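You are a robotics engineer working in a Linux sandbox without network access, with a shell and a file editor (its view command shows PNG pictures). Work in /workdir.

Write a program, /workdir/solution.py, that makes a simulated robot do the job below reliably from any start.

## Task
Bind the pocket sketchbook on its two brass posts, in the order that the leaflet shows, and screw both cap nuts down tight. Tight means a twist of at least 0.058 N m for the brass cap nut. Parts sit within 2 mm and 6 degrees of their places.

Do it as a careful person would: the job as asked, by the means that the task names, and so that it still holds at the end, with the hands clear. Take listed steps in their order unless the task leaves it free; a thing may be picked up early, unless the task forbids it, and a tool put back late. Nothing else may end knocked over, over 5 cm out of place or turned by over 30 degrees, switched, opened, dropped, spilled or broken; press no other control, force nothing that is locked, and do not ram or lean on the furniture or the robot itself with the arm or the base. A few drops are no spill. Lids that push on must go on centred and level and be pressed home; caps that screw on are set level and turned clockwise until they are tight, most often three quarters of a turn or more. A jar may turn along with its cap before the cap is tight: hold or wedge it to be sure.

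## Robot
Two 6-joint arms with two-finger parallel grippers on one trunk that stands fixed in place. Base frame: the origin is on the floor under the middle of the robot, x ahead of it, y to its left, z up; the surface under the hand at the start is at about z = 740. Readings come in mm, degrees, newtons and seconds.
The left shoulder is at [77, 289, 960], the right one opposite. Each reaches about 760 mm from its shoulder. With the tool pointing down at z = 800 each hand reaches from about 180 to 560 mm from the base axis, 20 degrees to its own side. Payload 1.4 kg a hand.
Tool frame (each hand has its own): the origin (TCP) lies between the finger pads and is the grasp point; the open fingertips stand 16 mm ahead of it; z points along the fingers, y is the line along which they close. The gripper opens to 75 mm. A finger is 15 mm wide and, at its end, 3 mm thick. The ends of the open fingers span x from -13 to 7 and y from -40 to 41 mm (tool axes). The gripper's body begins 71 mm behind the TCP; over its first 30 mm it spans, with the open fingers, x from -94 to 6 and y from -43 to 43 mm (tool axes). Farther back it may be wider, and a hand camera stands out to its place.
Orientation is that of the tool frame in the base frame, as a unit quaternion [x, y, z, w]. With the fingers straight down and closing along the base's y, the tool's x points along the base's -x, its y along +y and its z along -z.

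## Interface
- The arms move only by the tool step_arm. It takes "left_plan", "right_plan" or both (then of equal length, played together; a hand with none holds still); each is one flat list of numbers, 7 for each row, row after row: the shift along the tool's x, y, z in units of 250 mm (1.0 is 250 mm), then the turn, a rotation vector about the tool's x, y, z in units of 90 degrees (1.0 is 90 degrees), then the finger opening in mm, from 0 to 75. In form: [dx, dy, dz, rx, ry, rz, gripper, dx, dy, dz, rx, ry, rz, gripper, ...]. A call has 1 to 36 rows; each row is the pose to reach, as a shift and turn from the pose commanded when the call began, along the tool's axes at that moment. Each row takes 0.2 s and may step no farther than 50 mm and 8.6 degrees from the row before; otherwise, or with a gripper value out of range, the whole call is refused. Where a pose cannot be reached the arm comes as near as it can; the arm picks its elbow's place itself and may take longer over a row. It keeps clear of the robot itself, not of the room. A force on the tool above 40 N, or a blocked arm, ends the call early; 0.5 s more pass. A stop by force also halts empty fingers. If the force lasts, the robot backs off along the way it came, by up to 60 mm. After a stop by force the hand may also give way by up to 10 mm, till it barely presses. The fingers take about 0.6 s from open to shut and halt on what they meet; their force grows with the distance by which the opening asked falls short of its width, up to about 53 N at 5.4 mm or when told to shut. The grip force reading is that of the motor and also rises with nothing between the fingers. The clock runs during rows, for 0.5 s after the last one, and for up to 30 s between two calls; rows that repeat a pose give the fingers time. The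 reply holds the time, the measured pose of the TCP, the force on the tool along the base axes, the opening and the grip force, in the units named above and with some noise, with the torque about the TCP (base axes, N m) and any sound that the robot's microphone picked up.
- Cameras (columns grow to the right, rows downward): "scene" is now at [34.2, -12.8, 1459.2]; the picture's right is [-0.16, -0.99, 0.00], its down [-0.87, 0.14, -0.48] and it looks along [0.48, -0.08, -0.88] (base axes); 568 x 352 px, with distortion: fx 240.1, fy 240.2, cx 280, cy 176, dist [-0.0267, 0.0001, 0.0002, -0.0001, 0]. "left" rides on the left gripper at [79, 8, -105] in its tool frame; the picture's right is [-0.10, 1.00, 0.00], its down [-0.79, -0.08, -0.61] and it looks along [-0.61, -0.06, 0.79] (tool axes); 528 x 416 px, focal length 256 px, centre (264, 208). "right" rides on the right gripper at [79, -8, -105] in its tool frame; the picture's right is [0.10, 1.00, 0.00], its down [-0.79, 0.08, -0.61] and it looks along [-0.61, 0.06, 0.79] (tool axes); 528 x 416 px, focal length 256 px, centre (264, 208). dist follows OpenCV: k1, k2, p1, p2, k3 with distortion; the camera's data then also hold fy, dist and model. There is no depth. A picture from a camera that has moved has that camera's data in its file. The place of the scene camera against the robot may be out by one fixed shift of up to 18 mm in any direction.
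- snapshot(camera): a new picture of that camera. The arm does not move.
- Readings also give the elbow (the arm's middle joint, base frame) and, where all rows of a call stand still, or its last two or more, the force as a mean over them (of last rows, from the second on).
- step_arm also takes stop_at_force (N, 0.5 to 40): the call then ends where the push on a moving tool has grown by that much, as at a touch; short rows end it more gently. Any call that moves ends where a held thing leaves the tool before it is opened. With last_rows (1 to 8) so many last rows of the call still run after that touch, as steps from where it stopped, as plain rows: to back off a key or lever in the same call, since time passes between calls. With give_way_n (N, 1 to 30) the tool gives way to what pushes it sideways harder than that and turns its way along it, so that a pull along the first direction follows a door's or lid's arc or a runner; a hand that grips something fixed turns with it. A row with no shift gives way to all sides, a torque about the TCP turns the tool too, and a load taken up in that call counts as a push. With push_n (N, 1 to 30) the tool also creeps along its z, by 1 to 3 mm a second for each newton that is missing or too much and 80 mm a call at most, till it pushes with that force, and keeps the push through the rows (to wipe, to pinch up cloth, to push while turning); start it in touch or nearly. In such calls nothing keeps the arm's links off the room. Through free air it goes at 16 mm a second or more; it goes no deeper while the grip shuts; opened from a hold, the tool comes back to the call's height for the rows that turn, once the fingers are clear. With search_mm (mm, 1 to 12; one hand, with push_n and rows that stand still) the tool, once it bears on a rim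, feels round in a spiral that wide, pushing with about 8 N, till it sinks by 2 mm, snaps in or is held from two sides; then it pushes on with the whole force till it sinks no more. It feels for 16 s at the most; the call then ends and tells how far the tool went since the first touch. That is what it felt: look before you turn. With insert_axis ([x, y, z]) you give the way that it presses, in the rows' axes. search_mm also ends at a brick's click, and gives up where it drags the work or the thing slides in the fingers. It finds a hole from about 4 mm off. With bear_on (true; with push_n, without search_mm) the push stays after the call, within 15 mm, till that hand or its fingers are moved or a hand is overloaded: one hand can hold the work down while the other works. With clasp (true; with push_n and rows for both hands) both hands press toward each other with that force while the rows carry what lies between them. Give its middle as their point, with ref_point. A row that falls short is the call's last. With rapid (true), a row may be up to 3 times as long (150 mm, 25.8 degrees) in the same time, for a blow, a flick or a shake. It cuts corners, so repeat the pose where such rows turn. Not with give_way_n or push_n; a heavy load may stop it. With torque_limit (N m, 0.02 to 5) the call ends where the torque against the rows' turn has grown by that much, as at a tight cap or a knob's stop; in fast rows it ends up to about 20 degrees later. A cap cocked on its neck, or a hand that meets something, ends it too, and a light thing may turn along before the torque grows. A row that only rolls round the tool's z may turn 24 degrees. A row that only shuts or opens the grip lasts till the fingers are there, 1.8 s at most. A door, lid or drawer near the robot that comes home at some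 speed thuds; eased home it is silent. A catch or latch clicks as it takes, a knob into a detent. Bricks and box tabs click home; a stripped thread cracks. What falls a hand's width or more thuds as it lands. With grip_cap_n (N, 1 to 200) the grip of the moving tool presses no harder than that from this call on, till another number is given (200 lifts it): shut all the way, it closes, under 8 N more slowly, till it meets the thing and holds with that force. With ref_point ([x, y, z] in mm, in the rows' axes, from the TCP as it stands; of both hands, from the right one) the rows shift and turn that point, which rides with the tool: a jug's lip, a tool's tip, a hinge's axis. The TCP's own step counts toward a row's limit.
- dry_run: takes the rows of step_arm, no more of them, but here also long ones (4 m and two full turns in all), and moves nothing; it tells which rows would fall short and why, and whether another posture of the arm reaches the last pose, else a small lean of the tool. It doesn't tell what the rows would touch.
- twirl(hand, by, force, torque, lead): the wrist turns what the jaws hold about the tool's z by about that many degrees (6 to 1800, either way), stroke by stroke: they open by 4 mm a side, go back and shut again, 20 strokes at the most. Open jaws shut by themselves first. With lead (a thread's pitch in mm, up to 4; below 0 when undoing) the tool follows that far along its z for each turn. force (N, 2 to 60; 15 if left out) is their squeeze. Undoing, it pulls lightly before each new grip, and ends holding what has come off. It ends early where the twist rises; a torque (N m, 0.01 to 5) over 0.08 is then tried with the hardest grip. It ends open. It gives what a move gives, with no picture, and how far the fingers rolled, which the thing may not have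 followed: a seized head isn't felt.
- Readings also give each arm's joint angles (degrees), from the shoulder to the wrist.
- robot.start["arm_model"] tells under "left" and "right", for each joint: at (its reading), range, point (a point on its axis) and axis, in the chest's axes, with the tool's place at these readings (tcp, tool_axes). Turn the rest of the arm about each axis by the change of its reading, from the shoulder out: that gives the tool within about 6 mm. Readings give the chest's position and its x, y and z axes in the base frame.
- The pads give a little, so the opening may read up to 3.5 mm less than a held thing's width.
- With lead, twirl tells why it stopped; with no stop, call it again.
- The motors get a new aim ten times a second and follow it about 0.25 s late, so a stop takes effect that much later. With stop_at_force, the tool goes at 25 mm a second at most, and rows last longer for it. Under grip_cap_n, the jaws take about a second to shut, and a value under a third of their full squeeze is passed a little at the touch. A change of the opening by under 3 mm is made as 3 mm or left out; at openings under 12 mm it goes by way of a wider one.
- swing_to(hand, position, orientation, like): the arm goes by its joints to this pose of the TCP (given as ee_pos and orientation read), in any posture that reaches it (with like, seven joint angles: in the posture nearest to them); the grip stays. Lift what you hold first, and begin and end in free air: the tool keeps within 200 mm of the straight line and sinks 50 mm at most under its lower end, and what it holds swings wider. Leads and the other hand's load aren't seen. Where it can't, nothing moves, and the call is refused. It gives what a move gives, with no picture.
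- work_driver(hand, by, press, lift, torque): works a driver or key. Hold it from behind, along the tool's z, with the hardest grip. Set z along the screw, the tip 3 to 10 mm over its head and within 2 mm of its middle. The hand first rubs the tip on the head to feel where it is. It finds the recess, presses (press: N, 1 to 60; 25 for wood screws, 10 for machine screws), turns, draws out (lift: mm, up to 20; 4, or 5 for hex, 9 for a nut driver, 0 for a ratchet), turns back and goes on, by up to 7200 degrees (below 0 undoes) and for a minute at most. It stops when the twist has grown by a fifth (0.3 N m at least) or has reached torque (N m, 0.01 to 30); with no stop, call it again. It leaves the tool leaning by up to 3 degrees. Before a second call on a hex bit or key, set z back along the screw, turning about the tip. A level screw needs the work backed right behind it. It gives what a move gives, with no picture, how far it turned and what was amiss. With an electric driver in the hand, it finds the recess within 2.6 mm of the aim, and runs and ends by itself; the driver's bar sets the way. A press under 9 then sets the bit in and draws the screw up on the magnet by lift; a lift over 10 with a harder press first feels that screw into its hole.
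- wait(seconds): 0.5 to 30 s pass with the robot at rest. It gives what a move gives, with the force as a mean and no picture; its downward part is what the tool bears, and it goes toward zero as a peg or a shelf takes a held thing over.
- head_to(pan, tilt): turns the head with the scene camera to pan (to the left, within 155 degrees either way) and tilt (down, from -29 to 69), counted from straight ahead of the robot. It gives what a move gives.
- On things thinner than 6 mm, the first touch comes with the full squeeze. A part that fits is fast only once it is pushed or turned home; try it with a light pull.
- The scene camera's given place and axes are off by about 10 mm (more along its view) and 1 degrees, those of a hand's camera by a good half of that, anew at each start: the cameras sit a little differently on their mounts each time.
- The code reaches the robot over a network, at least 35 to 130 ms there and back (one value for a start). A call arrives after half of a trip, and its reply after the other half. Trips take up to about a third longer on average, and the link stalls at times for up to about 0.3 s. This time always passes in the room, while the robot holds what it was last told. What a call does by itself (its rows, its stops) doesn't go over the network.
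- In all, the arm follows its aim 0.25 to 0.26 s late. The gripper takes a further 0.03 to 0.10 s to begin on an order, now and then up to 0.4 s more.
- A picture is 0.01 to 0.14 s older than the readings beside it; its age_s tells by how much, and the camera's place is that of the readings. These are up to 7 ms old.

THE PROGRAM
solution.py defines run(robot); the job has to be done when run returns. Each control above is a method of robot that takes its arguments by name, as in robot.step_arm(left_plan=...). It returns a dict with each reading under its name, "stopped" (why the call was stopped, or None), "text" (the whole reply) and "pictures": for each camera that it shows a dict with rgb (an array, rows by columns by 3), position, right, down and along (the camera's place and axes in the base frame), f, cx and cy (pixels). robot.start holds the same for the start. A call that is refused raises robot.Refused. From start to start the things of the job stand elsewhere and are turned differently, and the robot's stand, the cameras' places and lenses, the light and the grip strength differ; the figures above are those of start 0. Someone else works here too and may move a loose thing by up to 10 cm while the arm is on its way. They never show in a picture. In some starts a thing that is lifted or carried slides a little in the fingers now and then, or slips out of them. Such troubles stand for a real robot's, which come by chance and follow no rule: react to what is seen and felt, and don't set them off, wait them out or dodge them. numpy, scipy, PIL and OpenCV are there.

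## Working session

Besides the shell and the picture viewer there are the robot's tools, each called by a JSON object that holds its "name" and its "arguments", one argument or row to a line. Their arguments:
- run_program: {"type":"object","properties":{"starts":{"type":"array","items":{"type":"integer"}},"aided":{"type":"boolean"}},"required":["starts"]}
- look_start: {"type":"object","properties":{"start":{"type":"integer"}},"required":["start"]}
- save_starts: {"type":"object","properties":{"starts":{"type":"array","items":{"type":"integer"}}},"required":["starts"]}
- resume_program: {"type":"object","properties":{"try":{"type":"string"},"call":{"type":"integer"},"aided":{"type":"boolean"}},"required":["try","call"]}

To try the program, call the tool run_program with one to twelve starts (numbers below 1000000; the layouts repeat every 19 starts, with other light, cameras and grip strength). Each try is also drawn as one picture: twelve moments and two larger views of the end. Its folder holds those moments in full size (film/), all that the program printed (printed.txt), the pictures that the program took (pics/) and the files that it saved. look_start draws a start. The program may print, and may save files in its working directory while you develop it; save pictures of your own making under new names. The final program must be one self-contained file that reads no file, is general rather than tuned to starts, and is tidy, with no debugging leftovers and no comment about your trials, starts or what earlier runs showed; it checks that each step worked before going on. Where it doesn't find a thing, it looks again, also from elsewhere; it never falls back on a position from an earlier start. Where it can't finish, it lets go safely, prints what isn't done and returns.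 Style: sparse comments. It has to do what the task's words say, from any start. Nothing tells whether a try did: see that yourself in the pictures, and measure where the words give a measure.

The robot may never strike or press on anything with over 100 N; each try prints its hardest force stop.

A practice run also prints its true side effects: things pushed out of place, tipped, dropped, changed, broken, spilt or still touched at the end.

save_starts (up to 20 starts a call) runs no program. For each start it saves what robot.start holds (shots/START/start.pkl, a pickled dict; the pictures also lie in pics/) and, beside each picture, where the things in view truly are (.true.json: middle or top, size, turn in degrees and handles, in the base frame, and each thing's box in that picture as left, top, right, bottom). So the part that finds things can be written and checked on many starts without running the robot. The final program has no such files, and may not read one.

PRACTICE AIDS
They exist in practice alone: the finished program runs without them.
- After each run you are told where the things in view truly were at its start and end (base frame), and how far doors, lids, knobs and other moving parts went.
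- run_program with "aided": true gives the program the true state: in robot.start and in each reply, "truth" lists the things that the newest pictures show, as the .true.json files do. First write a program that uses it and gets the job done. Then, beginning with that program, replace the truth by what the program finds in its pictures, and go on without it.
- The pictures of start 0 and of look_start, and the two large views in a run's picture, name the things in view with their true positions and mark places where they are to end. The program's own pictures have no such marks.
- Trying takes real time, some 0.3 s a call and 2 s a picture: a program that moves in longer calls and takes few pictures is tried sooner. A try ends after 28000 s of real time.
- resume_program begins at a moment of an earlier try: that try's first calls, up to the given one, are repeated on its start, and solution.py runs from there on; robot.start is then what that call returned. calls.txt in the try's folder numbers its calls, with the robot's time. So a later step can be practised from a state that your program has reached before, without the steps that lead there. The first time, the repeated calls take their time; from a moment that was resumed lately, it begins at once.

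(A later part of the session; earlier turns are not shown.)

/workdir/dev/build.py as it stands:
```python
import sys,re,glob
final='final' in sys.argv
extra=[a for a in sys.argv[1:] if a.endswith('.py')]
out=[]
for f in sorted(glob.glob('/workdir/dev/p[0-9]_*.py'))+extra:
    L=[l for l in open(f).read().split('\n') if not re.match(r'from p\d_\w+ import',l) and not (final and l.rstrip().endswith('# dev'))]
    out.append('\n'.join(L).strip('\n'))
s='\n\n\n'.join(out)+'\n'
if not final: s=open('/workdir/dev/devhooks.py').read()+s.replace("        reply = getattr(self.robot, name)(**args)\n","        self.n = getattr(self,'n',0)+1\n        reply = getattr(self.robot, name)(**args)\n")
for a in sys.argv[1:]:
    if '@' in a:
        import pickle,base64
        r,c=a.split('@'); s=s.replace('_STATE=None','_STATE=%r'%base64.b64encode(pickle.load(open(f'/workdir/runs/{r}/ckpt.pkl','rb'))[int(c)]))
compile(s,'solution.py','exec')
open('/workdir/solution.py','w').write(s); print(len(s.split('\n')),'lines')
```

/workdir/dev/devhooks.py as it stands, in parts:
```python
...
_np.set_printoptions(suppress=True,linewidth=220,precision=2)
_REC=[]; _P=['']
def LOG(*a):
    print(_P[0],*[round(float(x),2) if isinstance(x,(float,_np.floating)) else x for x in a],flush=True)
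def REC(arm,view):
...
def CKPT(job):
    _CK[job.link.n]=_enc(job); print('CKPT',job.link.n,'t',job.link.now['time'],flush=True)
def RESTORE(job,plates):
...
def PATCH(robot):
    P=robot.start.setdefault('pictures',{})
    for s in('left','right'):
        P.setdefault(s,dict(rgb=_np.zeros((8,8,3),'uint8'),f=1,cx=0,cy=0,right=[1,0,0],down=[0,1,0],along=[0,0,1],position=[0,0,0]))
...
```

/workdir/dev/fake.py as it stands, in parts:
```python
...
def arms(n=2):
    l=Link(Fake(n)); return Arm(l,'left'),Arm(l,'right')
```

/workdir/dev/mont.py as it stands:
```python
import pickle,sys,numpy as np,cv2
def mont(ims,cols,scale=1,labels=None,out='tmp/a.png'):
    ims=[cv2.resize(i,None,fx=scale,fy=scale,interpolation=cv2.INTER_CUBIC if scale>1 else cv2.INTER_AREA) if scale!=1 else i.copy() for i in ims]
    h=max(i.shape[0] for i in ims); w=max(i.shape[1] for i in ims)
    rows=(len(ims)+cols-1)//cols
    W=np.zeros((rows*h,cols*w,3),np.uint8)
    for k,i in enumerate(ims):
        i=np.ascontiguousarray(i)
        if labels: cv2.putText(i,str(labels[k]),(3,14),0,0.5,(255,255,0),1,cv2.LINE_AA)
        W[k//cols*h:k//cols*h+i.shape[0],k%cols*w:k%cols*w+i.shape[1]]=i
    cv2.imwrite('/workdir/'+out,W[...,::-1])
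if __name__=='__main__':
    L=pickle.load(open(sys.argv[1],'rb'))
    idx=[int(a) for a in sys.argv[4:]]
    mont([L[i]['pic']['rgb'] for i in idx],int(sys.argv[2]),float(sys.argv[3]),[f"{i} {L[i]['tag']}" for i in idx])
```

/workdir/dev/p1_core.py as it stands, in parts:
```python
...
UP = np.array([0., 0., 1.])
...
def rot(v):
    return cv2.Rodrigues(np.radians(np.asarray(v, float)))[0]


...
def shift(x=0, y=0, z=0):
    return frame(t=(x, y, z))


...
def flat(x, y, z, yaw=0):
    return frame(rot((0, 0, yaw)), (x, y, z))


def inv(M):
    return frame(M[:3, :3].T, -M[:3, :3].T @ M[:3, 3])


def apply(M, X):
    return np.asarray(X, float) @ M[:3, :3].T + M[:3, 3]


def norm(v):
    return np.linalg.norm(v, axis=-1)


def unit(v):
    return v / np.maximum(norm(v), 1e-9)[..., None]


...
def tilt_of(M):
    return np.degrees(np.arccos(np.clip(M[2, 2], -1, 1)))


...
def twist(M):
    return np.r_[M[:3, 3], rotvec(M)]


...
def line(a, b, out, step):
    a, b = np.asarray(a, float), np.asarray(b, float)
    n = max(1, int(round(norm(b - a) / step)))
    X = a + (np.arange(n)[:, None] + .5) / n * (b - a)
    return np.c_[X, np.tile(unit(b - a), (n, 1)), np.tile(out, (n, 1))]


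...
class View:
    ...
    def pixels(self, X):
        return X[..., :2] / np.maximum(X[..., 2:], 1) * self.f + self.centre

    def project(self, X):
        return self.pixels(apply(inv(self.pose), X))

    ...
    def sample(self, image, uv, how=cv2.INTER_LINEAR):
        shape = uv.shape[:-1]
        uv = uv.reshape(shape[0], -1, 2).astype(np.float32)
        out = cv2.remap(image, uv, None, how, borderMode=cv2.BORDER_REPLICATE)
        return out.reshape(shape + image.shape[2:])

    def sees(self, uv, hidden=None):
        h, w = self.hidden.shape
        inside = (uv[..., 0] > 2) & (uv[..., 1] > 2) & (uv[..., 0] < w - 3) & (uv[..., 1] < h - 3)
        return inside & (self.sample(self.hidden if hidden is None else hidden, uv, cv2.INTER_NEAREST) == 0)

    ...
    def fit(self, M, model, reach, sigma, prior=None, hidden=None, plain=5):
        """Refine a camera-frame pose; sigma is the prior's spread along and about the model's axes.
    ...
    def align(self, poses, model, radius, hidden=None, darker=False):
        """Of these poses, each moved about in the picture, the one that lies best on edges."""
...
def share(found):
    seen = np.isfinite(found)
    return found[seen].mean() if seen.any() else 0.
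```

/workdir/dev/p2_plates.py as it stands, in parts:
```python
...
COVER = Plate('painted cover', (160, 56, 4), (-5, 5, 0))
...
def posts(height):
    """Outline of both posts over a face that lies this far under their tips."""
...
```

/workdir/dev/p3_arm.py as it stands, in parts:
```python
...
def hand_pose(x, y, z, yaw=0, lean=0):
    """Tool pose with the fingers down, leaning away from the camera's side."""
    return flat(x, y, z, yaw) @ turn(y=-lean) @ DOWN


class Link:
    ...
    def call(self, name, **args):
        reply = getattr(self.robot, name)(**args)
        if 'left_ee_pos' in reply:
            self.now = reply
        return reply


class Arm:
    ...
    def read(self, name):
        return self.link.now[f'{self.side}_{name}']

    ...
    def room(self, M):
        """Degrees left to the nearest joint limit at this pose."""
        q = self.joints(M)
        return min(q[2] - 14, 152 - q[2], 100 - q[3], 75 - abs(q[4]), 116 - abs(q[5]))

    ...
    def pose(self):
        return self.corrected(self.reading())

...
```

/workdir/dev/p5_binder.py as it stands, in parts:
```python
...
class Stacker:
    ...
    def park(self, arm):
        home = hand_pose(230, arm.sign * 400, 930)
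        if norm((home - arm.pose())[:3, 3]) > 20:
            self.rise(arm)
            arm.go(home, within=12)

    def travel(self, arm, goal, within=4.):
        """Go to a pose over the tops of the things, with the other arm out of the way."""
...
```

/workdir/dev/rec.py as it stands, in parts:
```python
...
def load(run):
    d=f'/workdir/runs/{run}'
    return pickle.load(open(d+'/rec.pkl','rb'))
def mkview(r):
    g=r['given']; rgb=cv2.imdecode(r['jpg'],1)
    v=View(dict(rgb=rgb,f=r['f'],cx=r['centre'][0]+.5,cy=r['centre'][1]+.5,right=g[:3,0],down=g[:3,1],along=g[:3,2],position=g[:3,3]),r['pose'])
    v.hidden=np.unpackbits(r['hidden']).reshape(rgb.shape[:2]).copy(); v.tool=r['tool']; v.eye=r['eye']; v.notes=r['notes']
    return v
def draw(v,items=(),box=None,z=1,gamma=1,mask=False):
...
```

View /workdir/tmp/a.png

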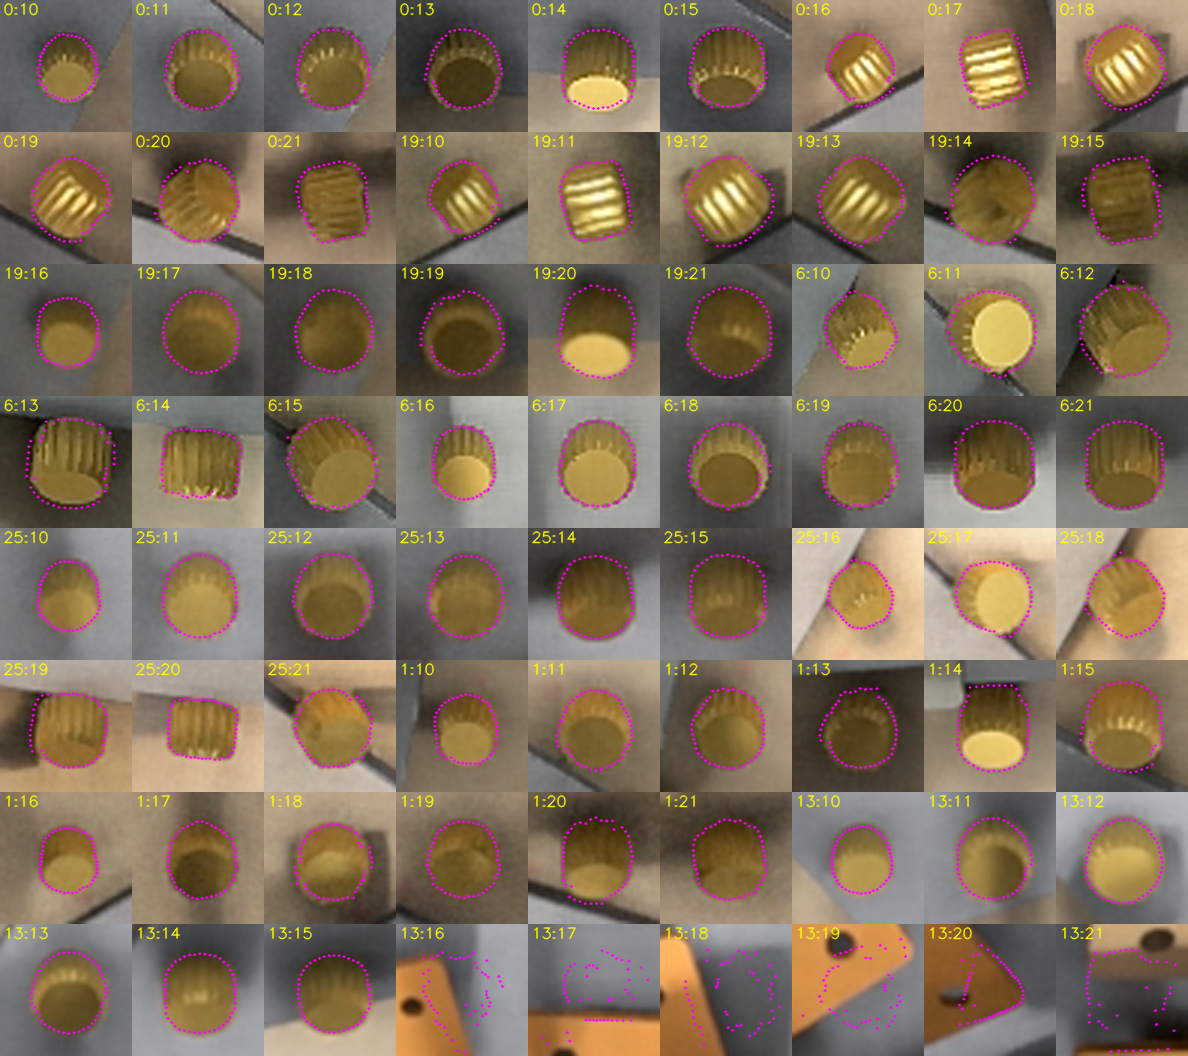

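```bash
cd /workdir; cat > dev/t_axis.py <<'E'
from rec import *
import time,os
def yellowness(view):
    log = np.log(cv2.GaussianBlur(view.rgb, (0, 0), .6) + 10)
    return .7 * log[..., 0] + 1.3 * log[..., 1] - 2 * log[..., 2]
AXES = np.array([rot((0, 0, a)) @ rot((0, t, 0)) @ UP for t in range(0, 91, 6)
                 for a in np.linspace(0, 360, 1 + int(60 * np.sin(np.radians(t))), endpoint=False)])
PROFILE=eval(os.environ.get('PR','((7.5,4.7),(6.2,6))')); KF=float(os.environ.get('KF',1))
def sight_nut(view, X):
    ray = unit(X - view.pose[:3, 3])
    across = unit(np.cross(ray, view.pose[:3, 0]))
    dirs = np.array([rot(a * ray) @ across for a in np.arange(0, 360, 7.5)])
    radii, yellow = np.arange(2, 15, .15), yellowness(view)
    for wide in (4,4,2,1.5,1.5):
        uv = view.project(X + radii[:, None] * dirs[:, None])
        fall = -cv2.GaussianBlur(np.gradient(view.sample(yellow, uv, cv2.INTER_CUBIC), axis=1), (0, 0), 3, sigmaY=.5)
        fall = np.maximum(fall,0)*np.exp(-.25 * ((radii - 8.1) / wide) ** 2)
        rgb = cv2.GaussianBlur(view.sample(view.rgb, uv, cv2.INTER_CUBIC), (0, 0), 1.5, sigmaY=.5)
        edge = fall * norm(np.gradient(rgb, axis=1)) if wide < 3 else fall
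        r = radii[edge.argmax(1)]
        odd = (r - np.roll(r, 24)) / 2
        w = fall.max(1) * view.sees(uv).all(1)
        w = np.minimum(w / np.median(w), 1); w = w * np.roll(w, 24)
        d = np.zeros(3)
        for _ in range(5):
            k = w / (1 + ((odd - dirs @ d) / .5) ** 2)
            d = np.linalg.lstsq(dirs * k[:, None], odd * k, rcond=1e-6)[0]
        X = X + d
    c = abs(AXES @ dirs.T)
    support = np.max([a * np.sqrt(1 - c * c) + b * c for a, b in PROFILE], 0)
    model = (support[:, None] / np.maximum(dirs @ dirs.T, 1e-3)).min(2)
    miss = r - dirs @ d - model
    off = np.median(miss, 1, keepdims=True)
    cost = (w * np.log(1 + ((miss - off) / .2) ** 2)).sum(1) / w.sum() + (off[:, 0] / .8) ** 2
    facing = AXES * -np.sign(AXES @ ray)[:, None]
    side = unit(np.cross(facing, ray)); near = np.cross(facing, side)
    near*= -np.sign(near@ray)[:,None]
    a = np.radians(np.arange(-70, 71, 10))[:, None]
    out = np.cos(a) * near[:, None] + np.sin(a) * side[:, None]
    rim = X + 6 * facing[:, None] + PROFILE[1][0] * out
    n = unit(out - (out @ ray)[..., None] * ray - (out@ray)[...,None]*0)
    tang=np.cross(facing[:,None],out); n=unit(np.cross(tang,ray))
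    A,B=(view.sample(view.log, view.project(rim + k*n), cv2.INTER_CUBIC) for k in (-.5,.5))
    g=np.sqrt(norm(A-B)).mean(1)
    g=g/g.max()
    return X, cost-KF*2*(g-1), off, X-d + r[:, None] * dirs, rim
if __name__=='__main__':
  ims=[];lab=[]
  for run in ('026_start0','026_start19','026_start6','026_start25','026_start1','026_start13'):
    R=load(run); V=[(i,mkview(r)) for i,r in enumerate(R) if any(t=='truth' for t,k in r['notes'])]
    X0=V[0][1].notes[0][1]['X']
    for G in [[a for a in V if norm(a[1].notes[0][1]['X']-X0)<50],[a for a in V if norm(a[1].notes[0][1]['X']-X0)>=50]]:
        C=[];rays=[];offs=[]
        for i,v in G:
            X,cost,off,P,rim=sight_nut(v,v.notes[0][1]['X']); C.append(cost); rays.append((v.pose[:3,3],unit(X-v.pose[:3,3]))); offs.append(off[cost.argmin(),0])
            u=v.project(X).astype(int)
            ims.append(draw(v,[(inv(v.pose),P),(inv(v.pose),rim[cost.argmin()])],(u[0]-22,u[1]-22,u[0]+22,u[1]+22),3,.8)); lab.append(f'{run[9:]}:{i}')
        t=sorted(G[0][1].notes[0][1]['t'],key=lambda t:norm(np.array(t['centre'])-X))[0]
        def ang(c):
            a=AXES[c.argmin()]; return '%d/%d(%.2f,%.2f)'%(np.degrees(np.arccos(a[2])).round(),np.degrees(np.arctan2(a[1],a[0])),c.min(),c[0])
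        def tri(idx):
            A=[np.eye(3)-np.outer(rays[i][1],rays[i][1]) for i in idx]
            return np.linalg.solve(sum(A),sum(a@rays[i][0] for a,i in zip(A,idx)))[2].round(1)
        n=len(C)
        print(run[4:],t['tilt'],t['centre'][2],'all',ang(sum(C)/n),'01',ang((C[0]+C[1])/2),'13',ang((C[1]+C[min(3,n-1)])/2),'single',[int(np.degrees(np.arccos(AXES[c.argmin(),2])).round()) for c in C],'z',tri([0,1]),tri([0,2]),tri([1,2]),tri([1,min(3,n-1)]),'off',np.array(offs))
  mont(ims[:72],9,1,lab)
E
cd dev; KF=0 python3 t_axis.py | cut -c1-130; python3 t_axis.py
```

```text
start0 0 752.0 all 0/0(0.79,0.79) 01 6/102(0.69,0.74) 13 6/0(0.90,0.97) single [72, 60, 6, 48, 12, 6] z 750.5 754.6 750.4 750.8 of
start0 90 748.0 all 84/180(1.09,2.26) 01 84/180(1.26,2.87) 13 84/180(1.42,3.07) single [66, 84, 36, 36, 48, 84] z 748.6 754.3 748.
start19 90 748.0 all 90/-177(0.98,1.96) 01 78/176(1.04,2.27) 13 90/-177(1.12,2.39) single [66, 78, 42, 42, 66, 90] z 750.1 753.2 7
start19 0 752.0 all 6/-154(1.02,1.14) 01 6/102(0.84,0.96) 13 42/131(1.15,1.66) single [18, 42, 12, 18, 18, 84] z 750.5 756.6 749.9
start6 31 749.0 all 30/96(0.79,1.83) 01 24/115(0.69,1.91) 13 24/100(0.82,1.67) single [72, 36, 66, 24, 36, 36] z 745.0 753.8 745.8
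start6 0 752.0 all 0/0(0.59,0.59) 01 0/0(0.44,0.44) 13 0/0(0.42,0.42) single [54, 0, 48, 6, 84, 90] z 750.5 759.0 750.4 753.0 off 
start25 0 752.0 all 0/0(0.58,0.58) 01 6/102(0.51,0.54) 13 6/-51(0.47,0.53) single [54, 6, 54, 54, 78, 6] z 751.5 766.3 751.5 753.0
start25 0 752.0 all 30/96(0.88,2.02) 01 30/108(0.78,2.17) 13 36/90(0.96,2.04) single [90, 36, 66, 36, 30, 42] z 744.3 751.9 744.6 
start1 0 746.0 all 6/154(1.03,1.07) 01 12/138(0.79,1.20) 13 6/-102(1.03,1.08) single [54, 12, 42, 12, 78, 66] z 743.8 752.6 744.8 
start1 0 746.0 all 0/0(0.94,0.94) 01 6/51(0.82,0.90) 13 12/55(0.83,0.93) single [18, 18, 18, 42, 78, 66] z 746.5 744.8 747.8 747.2
start13 0 752.0 all 6/-102(0.61,0.62) 01 6/-154(0.53,0.64) 13 6/-102(0.65,0.70) single [12, 54, 54, 6, 84, 12] z 751.1 740.1 754.4
start13 0 752.0 all 66/-98(5.00,5.65) 01 84/-150(3.46,5.07) 13 66/-65(3.78,5.05) single [54, 84, 54, 12, 78, 24] z 750.2 755.7 757
start0 0 752.0 all 0/0(0.84,0.84) 01 0/0(0.79,0.79) 13 0/0(1.02,1.02) single [0, 0, 0, 0, 0, 0] z 750.5 754.6 750.4 750.8 off [ 0.07 -0.17 -0.08 -0.23  0.27  0.1 ]
start0 90 748.0 all 90/-177(1.58,2.59) 01 90/-177(1.88,3.07) 13 90/0(1.96,3.36) single [18, 90, 18, 12, 90, 84] z 748.6 754.3 748.0 747.1 off [ 0.14 -0.22  0.04 -0.19 -0.05  0.13]
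start19 90 748.0 all 90/-177(1.43,2.34) 01 90/0(1.73,2.50) 13 90/-177(1.57,2.65) single [24, 90, 42, 90, 72, 90] z 750.1 753.2 749.7 747.6 off [ 0.16 -0.23  0.16  0.05  0.06 -0.18]
start19 0 752.0 all 0/0(1.27,1.27) 01 0/0(0.96,0.96) 13 0/0(1.66,1.66) single [6, 0, 18, 18, 6, 0] z 750.5 756.6 749.9 750.5 off [-0.27 -0.32 -0.05  0.03 -0.02  0.01]
start6 31 749.0 all 30/84(1.19,2.83) 01 30/96(0.81,2.97) 13 30/96(1.21,2.65) single [30, 30, 30, 78, 36, 30] z 745.0 753.8 745.8 747.0 off [ 0.01 -0.14  0.07  0.05 -0.01 -0.18]
start6 0 752.0 all 0/0(0.70,0.70) 01 0/0(0.44,0.44) 13 0/0(0.62,0.62) single [0, 0, 0, 0, 0, 0] z 750.5 759.0 750.4 753.0 off [-0.1   0.07 -0.   -0.11  0.22  0.03]
start25 0 752.0 all 0/0(0.96,0.96) 01 0/0(0.68,0.68) 13 0/0(0.98,0.98) single [0, 0, 0, 12, 78, 12] z 751.5 766.3 751.5 753.0 off [-0.11 -0.09  0.08  0.02  0.13  0.08]
start25 0 752.0 all 30/84(1.36,3.09) 01 30/96(1.17,3.19) 13 30/84(1.46,3.27) single [30, 30, 36, 36, 36, 42] z 744.3 751.9 744.6 744.4 off [-0.21 -0.26 -0.09  0.22 -0.07  0.  ]
start1 0 746.0 all 0/0(1.08,1.08) 01 0/0(1.20,1.20) 13 0/0(1.12,1.12) single [6, 0, 0, 18, 0, 0] z 743.8 752.6 744.8 744.4 off [-0.49 -0.38 -0.4   0.18 -0.28 -0.39]
start1 0 746.0 all 0/0(0.95,0.95) 01 0/0(0.90,0.90) 13 0/0(0.93,0.93) single [0, 0, 0, 0, 0, 0] z 746.5 744.8 747.8 747.2 off [-0.38 -0.36 -0.18 -0.35 -0.09 -0.27]
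start13 0 752.0 all 0/0(0.78,0.78) 01 0/0(0.67,0.67) 13 0/0(0.73,0.73) single [0, 0, 6, 0, 12, 0] z 751.1 740.1 754.4 752.7 off [-0.13 -0.04  0.35 -0.06  0.07  0.23]
start13 0 752.0 all 66/-98(5.97,6.73) 01 84/-150(4.41,6.23) 13 60/-62(4.71,6.21) single [60, 60, 48, 12, 78, 30] z 750.2 755.7 757.1 753.2 off [-0.33 -0.88  0.8   0.24 -0.57  0.91]
```

View /workdir/tmp/a.png

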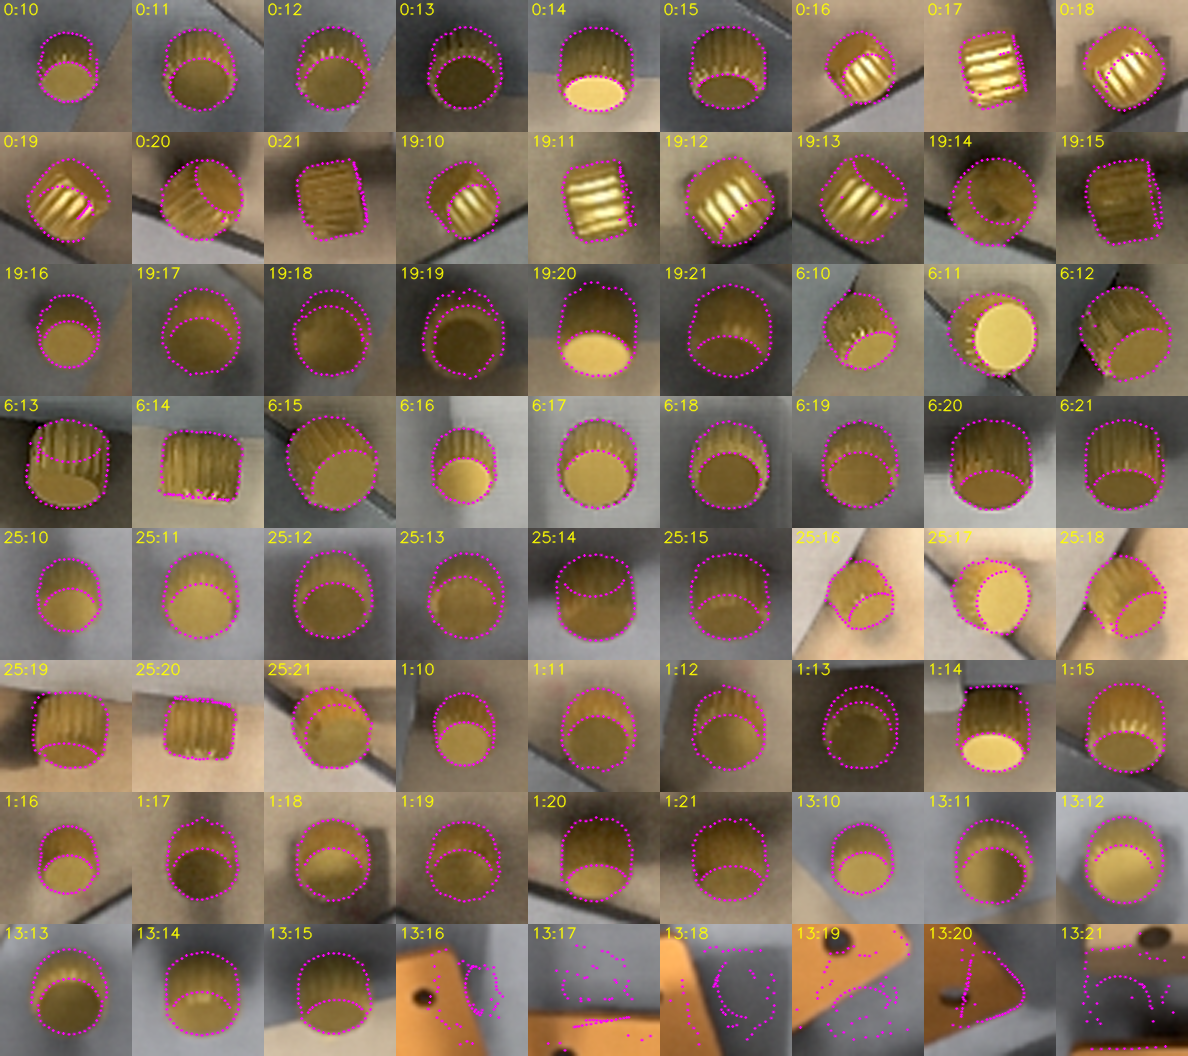

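```bash
cd /workdir; python3 - <<'E'
s=open('dev/devhooks.py').read()
s=s.replace("""    print(_P[0],*[round(float(x),2) if isinstance(x,(float,_np.floating)) else x for x in a],flush=True)""",
"""    if _F[0] is None: _F[0]=open('log.txt','w') if _STATE is not False and '__file__' in globals() and 'solution' in __file__ else __import__('sys').stdout
    print(_P[0],*[round(float(x),2) if isinstance(x,(float,_np.floating)) else x for x in a],flush=True,file=_F[0])""")
s=s.replace("_REC=[]; _P=['']","_REC=[]; _P=['']; _F=[None]")
s=s.replace("print('CKPT',job.link.n,'t',job.link.now['time'],flush=True)","LOG('CKPT',job.link.n,'t',job.link.now['time'])")
open('dev/devhooks.py','w').write(s)
E
cat > dev/x_body.py <<'E'
def run(robot):
    import re
    PATCH(robot); job=Stacker(robot)
    arm=job.arms[0]; job.park(job.arms[1])
    job.travel(arm,hand_pose(330,250,850),10)
    for z in (755,830):
      for az in (-60,-35,0,30):
        for lean in (-25,0,20,40):
          out=[]
          for roll in (-100,-50,-25,0,25,50,100):
            rs=np.arange(330,99,-7.); plan=[]
            for r in rs:
                d=twist(inv(arm.aim)@hand_pose(arm.base[0]+r*np.cos(np.radians(az)),arm.base[1]+r*np.sin(np.radians(az)),z,az+roll,lean))
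                plan+=[*d[:3]/250,*d[3:]/90,40]
            t=job.link.call('dry_run',left_plan=[float(v) for v in plan])['text']
            m=re.search(r'rows? (\d+)',t)
            if m:
                r=rs[int(m.group(1))-1]; M=hand_pose(arm.base[0]+r*np.cos(np.radians(az)),arm.base[1]+r*np.sin(np.radians(az)),z,az+roll,lean)
                out.append('%d%s(%d)'%(r,'B' if "robot's body" in t else 'S' if 'itself' in t else 'j',arm.room(M)))
                if az==0 and roll==0: LOG(t[:300].replace('\n',';'))
            else: out.append('-')
          LOG(z,az,lean,*out)
    LOG(arm.base)
E
python3 dev/build.py dev/x_body.py
```

```text
1256 lines
```

{"name": "run_program", "arguments": {
  "starts": [2],
  "aided": true
}}

```text
start 2: the program ran to its end; ended at 18 s after 226 calls; force stops 0; side effects: none; picture: runs/027_start2/film.png
truly, at the start (base frame, mm): sketchbook back middle [397.0, 15.0, 762.0], turned 14.0 degrees; black page block middle [481.0, -365.0, 759.0], turned 0.0 degrees; orange divider middle [481.0, 310.0, 756.0], turned 9.0 degrees; kraft page block middle [462.0, 393.0, 759.0], turned 9.0 degrees; pink divider middle [486.0, -280.0, 756.0], turned 0.0 degrees; white page block middle [484.0, -195.0, 759.0], turned 180.0 degrees; painted cover middle [491.0, 226.0, 757.0], turned 9.0 degrees; brass cap nut middle [370.0, 283.0, 752.0], turned 169.0 degrees; brass cap nut middle [352.0, -369.0, 752.0], turned -145.0 degrees; pages board middle [452.0, -280.0, 747.0], turned -90.0 degrees; cover board middle [448.0, 305.0, 747.0], turned -81.0 degrees
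truly, at the end (base frame, mm): sketchbook back middle [397.0, 15.0, 762.0], turned 14.0 degrees; black page block middle [481.0, -365.0, 759.0], turned 0.0 degrees; orange divider middle [481.0, 310.0, 756.0], turned 9.0 degrees; kraft page block middle [462.0, 393.0, 759.0], turned 9.0 degrees; pink divider middle [486.0, -280.0, 756.0], turned 0.0 degrees; white page block middle [484.0, -195.0, 759.0], turned 180.0 degrees; painted cover middle [491.0, 226.0, 757.0], turned 9.0 degrees; brass cap nut middle [370.0, 283.0, 752.0], turned 169.0 degrees; brass cap nut middle [352.0, -369.0, 752.0], turned -145.0 degrees; cover board middle [448.0, 305.0, 747.0], turned -81.0 degrees; pages board middle [452.0, -280.0, 747.0], turned -90.0 degrees
```

```bash
cd /workdir; cat runs/027_start2/log.txt | cut -c1-330
```

```text
 755 -60 -25 330B(36) 330B(27) 323B(20) 295B(22) 246B(34) 197B(39) 260B(30)
 755 -60 0 330B(23) 330B(54) 330B(52) 316B(54) 281B(44) 239B(30) 288B(24)
 755 -60 20 330B(12) 330B(39) 330B(36) 330B(35) 330B(36) 330B(39) 330B(12)
 755 -60 40 316B(-2) 330B(27) 330B(18) 330B(14) 330B(18) 330B(27) 330B(-1)
 755 -35 -25 253B(29) 197B(39) 176B(40) 148B(34) 120B(26) 127B(23) 183B(15)
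 755 -35 0 253B(25) 197B(20) 190B(20) 169B(16) 162B(14) 148B(8) 190B(10)
 755 -35 20 232B(11) 204B(8) 204B(6) 260B(18) 288B(25) 288B(28) 211B(11)
 755 -35 40 295j(-3) 204B(0) 218B(-7) 274B(1) 309B(13) 309B(22) 295j(-3)
 755 0 -25 176B(13) 134B(24) 113B(24) - 113B(24) 134B(24) 176B(13)
 left hand would fall short: row 28, 29, 30, 31, 32, 33 (row 28: the arm would meet the robot's body; short by 5.0 mm and 0.0 degrees; no clear posture reaches the last pose from here; it does with the tool turned by [-21.0, 21.0, 0.0] degrees about the base axes)
 755 0 0 176B(7) 148B(8) 134B(7) 141B(10) 134B(7) 148B(8) 176B(7)
 left hand would fall short: row 14, 15, 16, 17, 18, 19, 20, 21, 22, 23, 24, 25, 26, 27, 28, 29, 30, 31, 32, 33 (row 14: the arm would meet the robot's body; short by 4.0 mm and 0.0 degrees; no clear posture reaches the last pose from here)
 755 0 20 169B(9) 190B(5) 225B(10) 239B(13) 232B(12) 204B(8) 169B(9)
 left hand would fall short: row 12, 13, 14, 15, 16, 17, 18, 19, 20, 21, 22, 23, 24, 25, 26, 27, 28, 29, 30, 31, 32, 33 (row 12: the arm would meet the robot's body; short by 7.0 mm and 0.0 degrees; no clear posture reaches the last pose from here)
 755 0 40 302j(-2) 197B(0) 239B(-2) 253B(-2) 246B(-1) 211B(1) 295j(-3)
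 755 30 -25 176B(13) 127B(23) 106B(22) 134B(31) 162B(36) 183B(36) 225B(23)
 755 30 0 183B(9) 148B(8) 155B(12) 155B(13) 176B(17) 190B(18) 225B(18)
 755 30 20 190B(10) 204B(8) 274B(22) 260B(18) 225B(10) 190B(5) 218B(11)
 755 30 40 295j(-3) 204B(0) 288B(8) 281B(3) 232B(-4) 197B(0) 295j(-3)
 830 -60 -25 330B(36) 330B(16) 316B(10) 281B(13) 267B(18) 239B(27) 274B(36)
 830 -60 0 323B(23) 330B(39) 302B(41) 295B(41) 267B(44) 232B(34) 274B(25)
 830 -60 20 281B(12) 309B(39) 309B(36) 309B(35) 288B(31) 253B(26) 295B(12)
 830 -60 40 288j(-3) 295B(24) 323B(20) 330B(19) 330B(22) 330B(32) 330B(-1)
 830 -35 -25 274B(36) 190B(31) 169B(29) 162B(28) 148B(31) 148B(30) 176B(17)
 830 -35 0 204B(20) 183B(23) 176B(23) 162B(21) 155B(19) 148B(16) 183B(16)
 830 -35 20 183B(10) 190B(13) 190B(11) 183B(9) 162B(6) 155B(7) 190B(10)
 830 -35 40 295j(-3) 197B(6) 218B(0) 274B(7) 309B(17) 309B(27) 295j(-3)
 left hand would fall short: row 32, 33 (row 32: the arm would meet the robot's body; short by 4.0 mm and 0.0 degrees; no clear posture reaches the last pose from here)
 830 0 -25 176B(17) 134B(27) 127B(30) 113B(28) 127B(30) 134B(27) 176B(17)
 left hand would fall short: row 25, 26, 27, 28, 29, 30, 31, 32, 33 (row 25: the arm would meet the robot's body; short by 8.0 mm and 0.0 degrees; no clear posture reaches the last pose from here)
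 830 0 0 155B(11) 141B(14) 127B(13) 162B(21) 155B(19) 141B(14) 155B(11)
 left hand would fall short: row 22, 23, 24, 25, 26, 27, 28, 29, 30, 31, 32, 33 (row 22: the arm would meet the robot's body; short by 5.0 mm and 0.0 degrees; no clear posture reaches the last pose from here)
 830 0 20 148B(9) 148B(6) 134B(2) 183B(9) 155B(5) 148B(6) 148B(9)
 left hand would fall short: row 12, 13, 14, 15, 16, 17, 18, 19, 20, 21, 22, 23, 24, 25, 26, 27, 28, 29, 30, 31, 32, 33 (row 12: the arm would meet the robot's body; short by 8.0 mm and 0.0 degrees; no clear posture reaches the last pose from here)
 830 0 40 302j(-2) 197B(6) 239B(4) 253B(3) 239B(4) 204B(7) 295j(-3)
 830 30 -25 169B(16) 141B(29) 134B(32) 148B(30) 162B(30) 169B(33) 225B(26)
 830 30 0 176B(14) 141B(14) 127B(13) 162B(21) 169B(22) 176B(21) 190B(17)
 830 30 20 176B(10) 155B(7) 148B(4) 183B(9) 176B(8) 176B(11) 176B(10)
 830 30 40 295j(-3) 169B(3) 288B(13) 274B(7) 225B(1) 183B(4) 295j(-3)
 [ 59.9 300.  959.9]
```

```bash
cd /workdir/dev; cat > t_body.py <<'E'
from rec import *
import re,matplotlib; matplotlib.use('Agg')
import matplotlib.pyplot as plt
D=[]
for l in open('/workdir/runs/027_start2/log.txt'):
    p=l.split()
    if len(p)==10 and p[0] in('755','830'):
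        z,az,lean=map(int,p[:3])
        for roll,e in zip((-100,-50,-25,0,25,50,100),p[3:]):
            m=re.match(r'(\d+)B',e)
            if m and int(m[1])<330: D.append((z,az,lean,roll,int(m[1])))
def M(z,az,lean,roll,r): return hand_pose(60+r*np.cos(np.radians(az)),300+r*np.sin(np.radians(az)),z,az+roll,lean)
fig,ax=plt.subplots(1,2,figsize=(13,7))
for d in D:
    C=apply(M(*d),(85,8,-110)); B=apply(M(*d),(-44,0,-110))
    ax[0].scatter(C[0],C[1],c=[C[2]],vmin=800,vmax=960,cmap='jet'); ax[1].scatter(B[0],B[1],c=[B[2]],vmin=800,vmax=960,cmap='jet')
for a in ax: a.set_aspect('equal'); a.grid()
plt.savefig('/workdir/tmp/a.png',dpi=80)
E
python3 t_body.py
```

```text
Traceback (most recent call last):
  File "/workdir/dev/t_body.py", line 2, in <module>
    import re,matplotlib; matplotlib.use('Agg')
    ^^^^^^^^^^^^^^^^^^^^
ModuleNotFoundError: No module named 'matplotlib'
```

```bash
cd /workdir/dev; cat > t_body.py <<'E'
from rec import *
import re
D=[]
for l in open('/workdir/runs/027_start2/log.txt'):
    p=l.split()
    if len(p)==10 and p[0] in('755','830'):
        z,az,lean=map(int,p[:3])
        for roll,e in zip((-100,-50,-25,0,25,50,100),p[3:]):
            m=re.match(r'(\d+)B',e)
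            if m and int(m[1])<330: D.append((z,az,lean,roll,int(m[1])))
def M(z,az,lean,roll,r): return hand_pose(60+r*np.cos(np.radians(az)),300+r*np.sin(np.radians(az)),z,az+roll,lean)
if __name__=='__main__':
  im=np.full((1000,1400,3),255,np.uint8)
  for k,pt in enumerate(((85,8,-110),(-44,0,-110))):
    for g in range(-100,551,50):
        cv2.line(im,(k*700+2*g,0),(k*700+2*g,1000),(200,200,200)) if 0<=g<350 else 0; cv2.line(im,(k*700,2*(g+0)),(k*700+690,2*g),(200,200,200))
    for d in D:
        C=apply(M(*d),pt); t=np.clip((C[2]-800)/160,0,1)
        col=cv2.applyColorMap(np.uint8([[t*255]]),cv2.COLORMAP_JET)[0,0].tolist()
        cv2.circle(im,(int(k*700+2*C[0]),int(2*C[1])),5,col,-1)
  cv2.imwrite('/workdir/tmp/a.png',im)
E
python3 t_body.py
```

```text
(no output)
```

View /workdir/tmp/a.png

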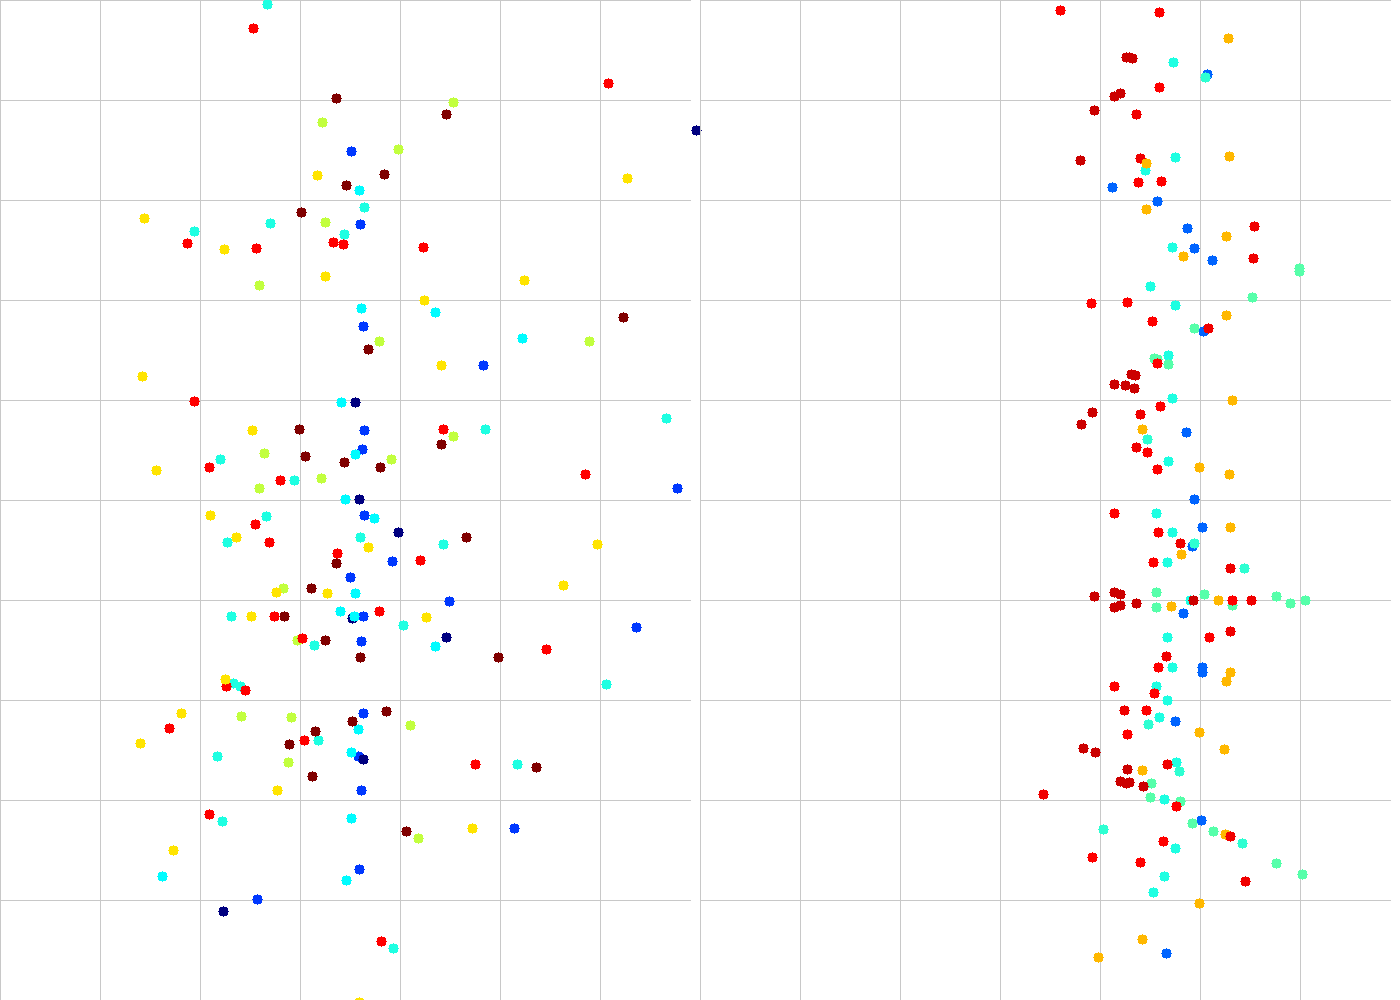

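```bash
cd /workdir/dev; cat > t_body2.py <<'E'
from t_body import *
from scipy.optimize import differential_evolution as de
P=np.array([(0,0,10),(85,0,-110),(-44,0,-110),(-44,0,-200),(-44,40,-75),(-44,-40,-75),(-90,0,-75)],float)
W=np.array([apply(M(*d),P) for d in D])
G=[0,1,2,3,4,4,5]
def clear(p,W=W):
    X=p[:6][G]; Z=p[6:12][G]
    a=np.maximum(W[...,0]-X,W[...,2]-Z).min(1)
    b=(np.maximum(W[:,1,0]-p[12],W[:,1,1]-p[13]))
    return np.minimum(a,b)
def f(p):
    c=clear(p); return np.sum(np.where(c>0,6*c,-c))
r=de(f,[(50,280)]*6+[(700,1100)]*6+[(50,250),(0,250)],seed=1,maxiter=400,tol=1e-4)
c=clear(r.x); print(r.x,np.percentile(c,[0,5,25,50,75,95,100]))
for i in np.argsort(-c)[:8]: print(D[i],c[i].round())
E
python3 t_body2.py
```

```text
[ 204.92  185.51  228.35  203.06  205.64  210.93  820.94  859.63  948.42 1020.1   830.01  870.32   67.68   12.16] [-75.   -30.07  -8.42  -1.81  -0.     0.12  17.08]
(830, 0, 0, 0, 162) 17.0
(830, 0, 20, 0, 183) 13.0
(830, 0, 0, 25, 155) 10.0
(755, 0, 20, 50, 204) 3.0
(755, 30, 20, 25, 225) 2.0
(830, 30, 0, 25, 169) 1.0
(830, -60, 0, 0, 295) 1.0
(755, -60, -25, 0, 295) 0.0
```

```bash
cd /workdir/dev; cat > t_post.py <<'E'
from rec import *
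ims=[]
for run,idx in (('024_start2',(2,3,5)),('018_start2',(1,2,3))):
    R=load(run)
    for i in idx:
        v=mkview(R[i])
        n=[k for t,k in v.notes if t=='book']
        if n: M=n[0]['M']
        else:
            N=v.pose@v.notes[0][1]['M']; M=inv(v.pose)@flat(*N[:2,3],777.6,-82)@shift(y=-17)
            M=v.align([M],COVER.outline[::2],10)
        M,f=v.fit(M,COVER.outline,4,(4,4,4,.4,.4,3),plain=3)
        print(share(f),(v.pose@M)[:3,3],tilt_of(v.pose@M))
        for s in (-1,1):
            u=v.pixels(apply(M,(0,17*s,4))).astype(int)
            ims.append(draw(v,[(M,posts(7.5)),(M,COVER.outline,f)],(u[0]-20,u[1]-20,u[0]+20,u[1]+20),7,.8))
mont(ims,4,1)
E
python3 t_post.py
```

```text
0.891566265060241 [304.3    6.76 779.  ] 0.38761879453170767
0.8947368421052632 [303.41   7.71 778.77] 0.3552622965891387
0.910958904109589 [304.08   8.91 778.37] 0.3930102874059159
0.8807947019867549 [325.99  -9.88 778.71] 1.2955014871442745
0.9097222222222222 [324.84  -9.29 780.73] 1.242256848205218
0.8992805755395683 [325.47  -9.83 779.39] 0.5665811889403575
```

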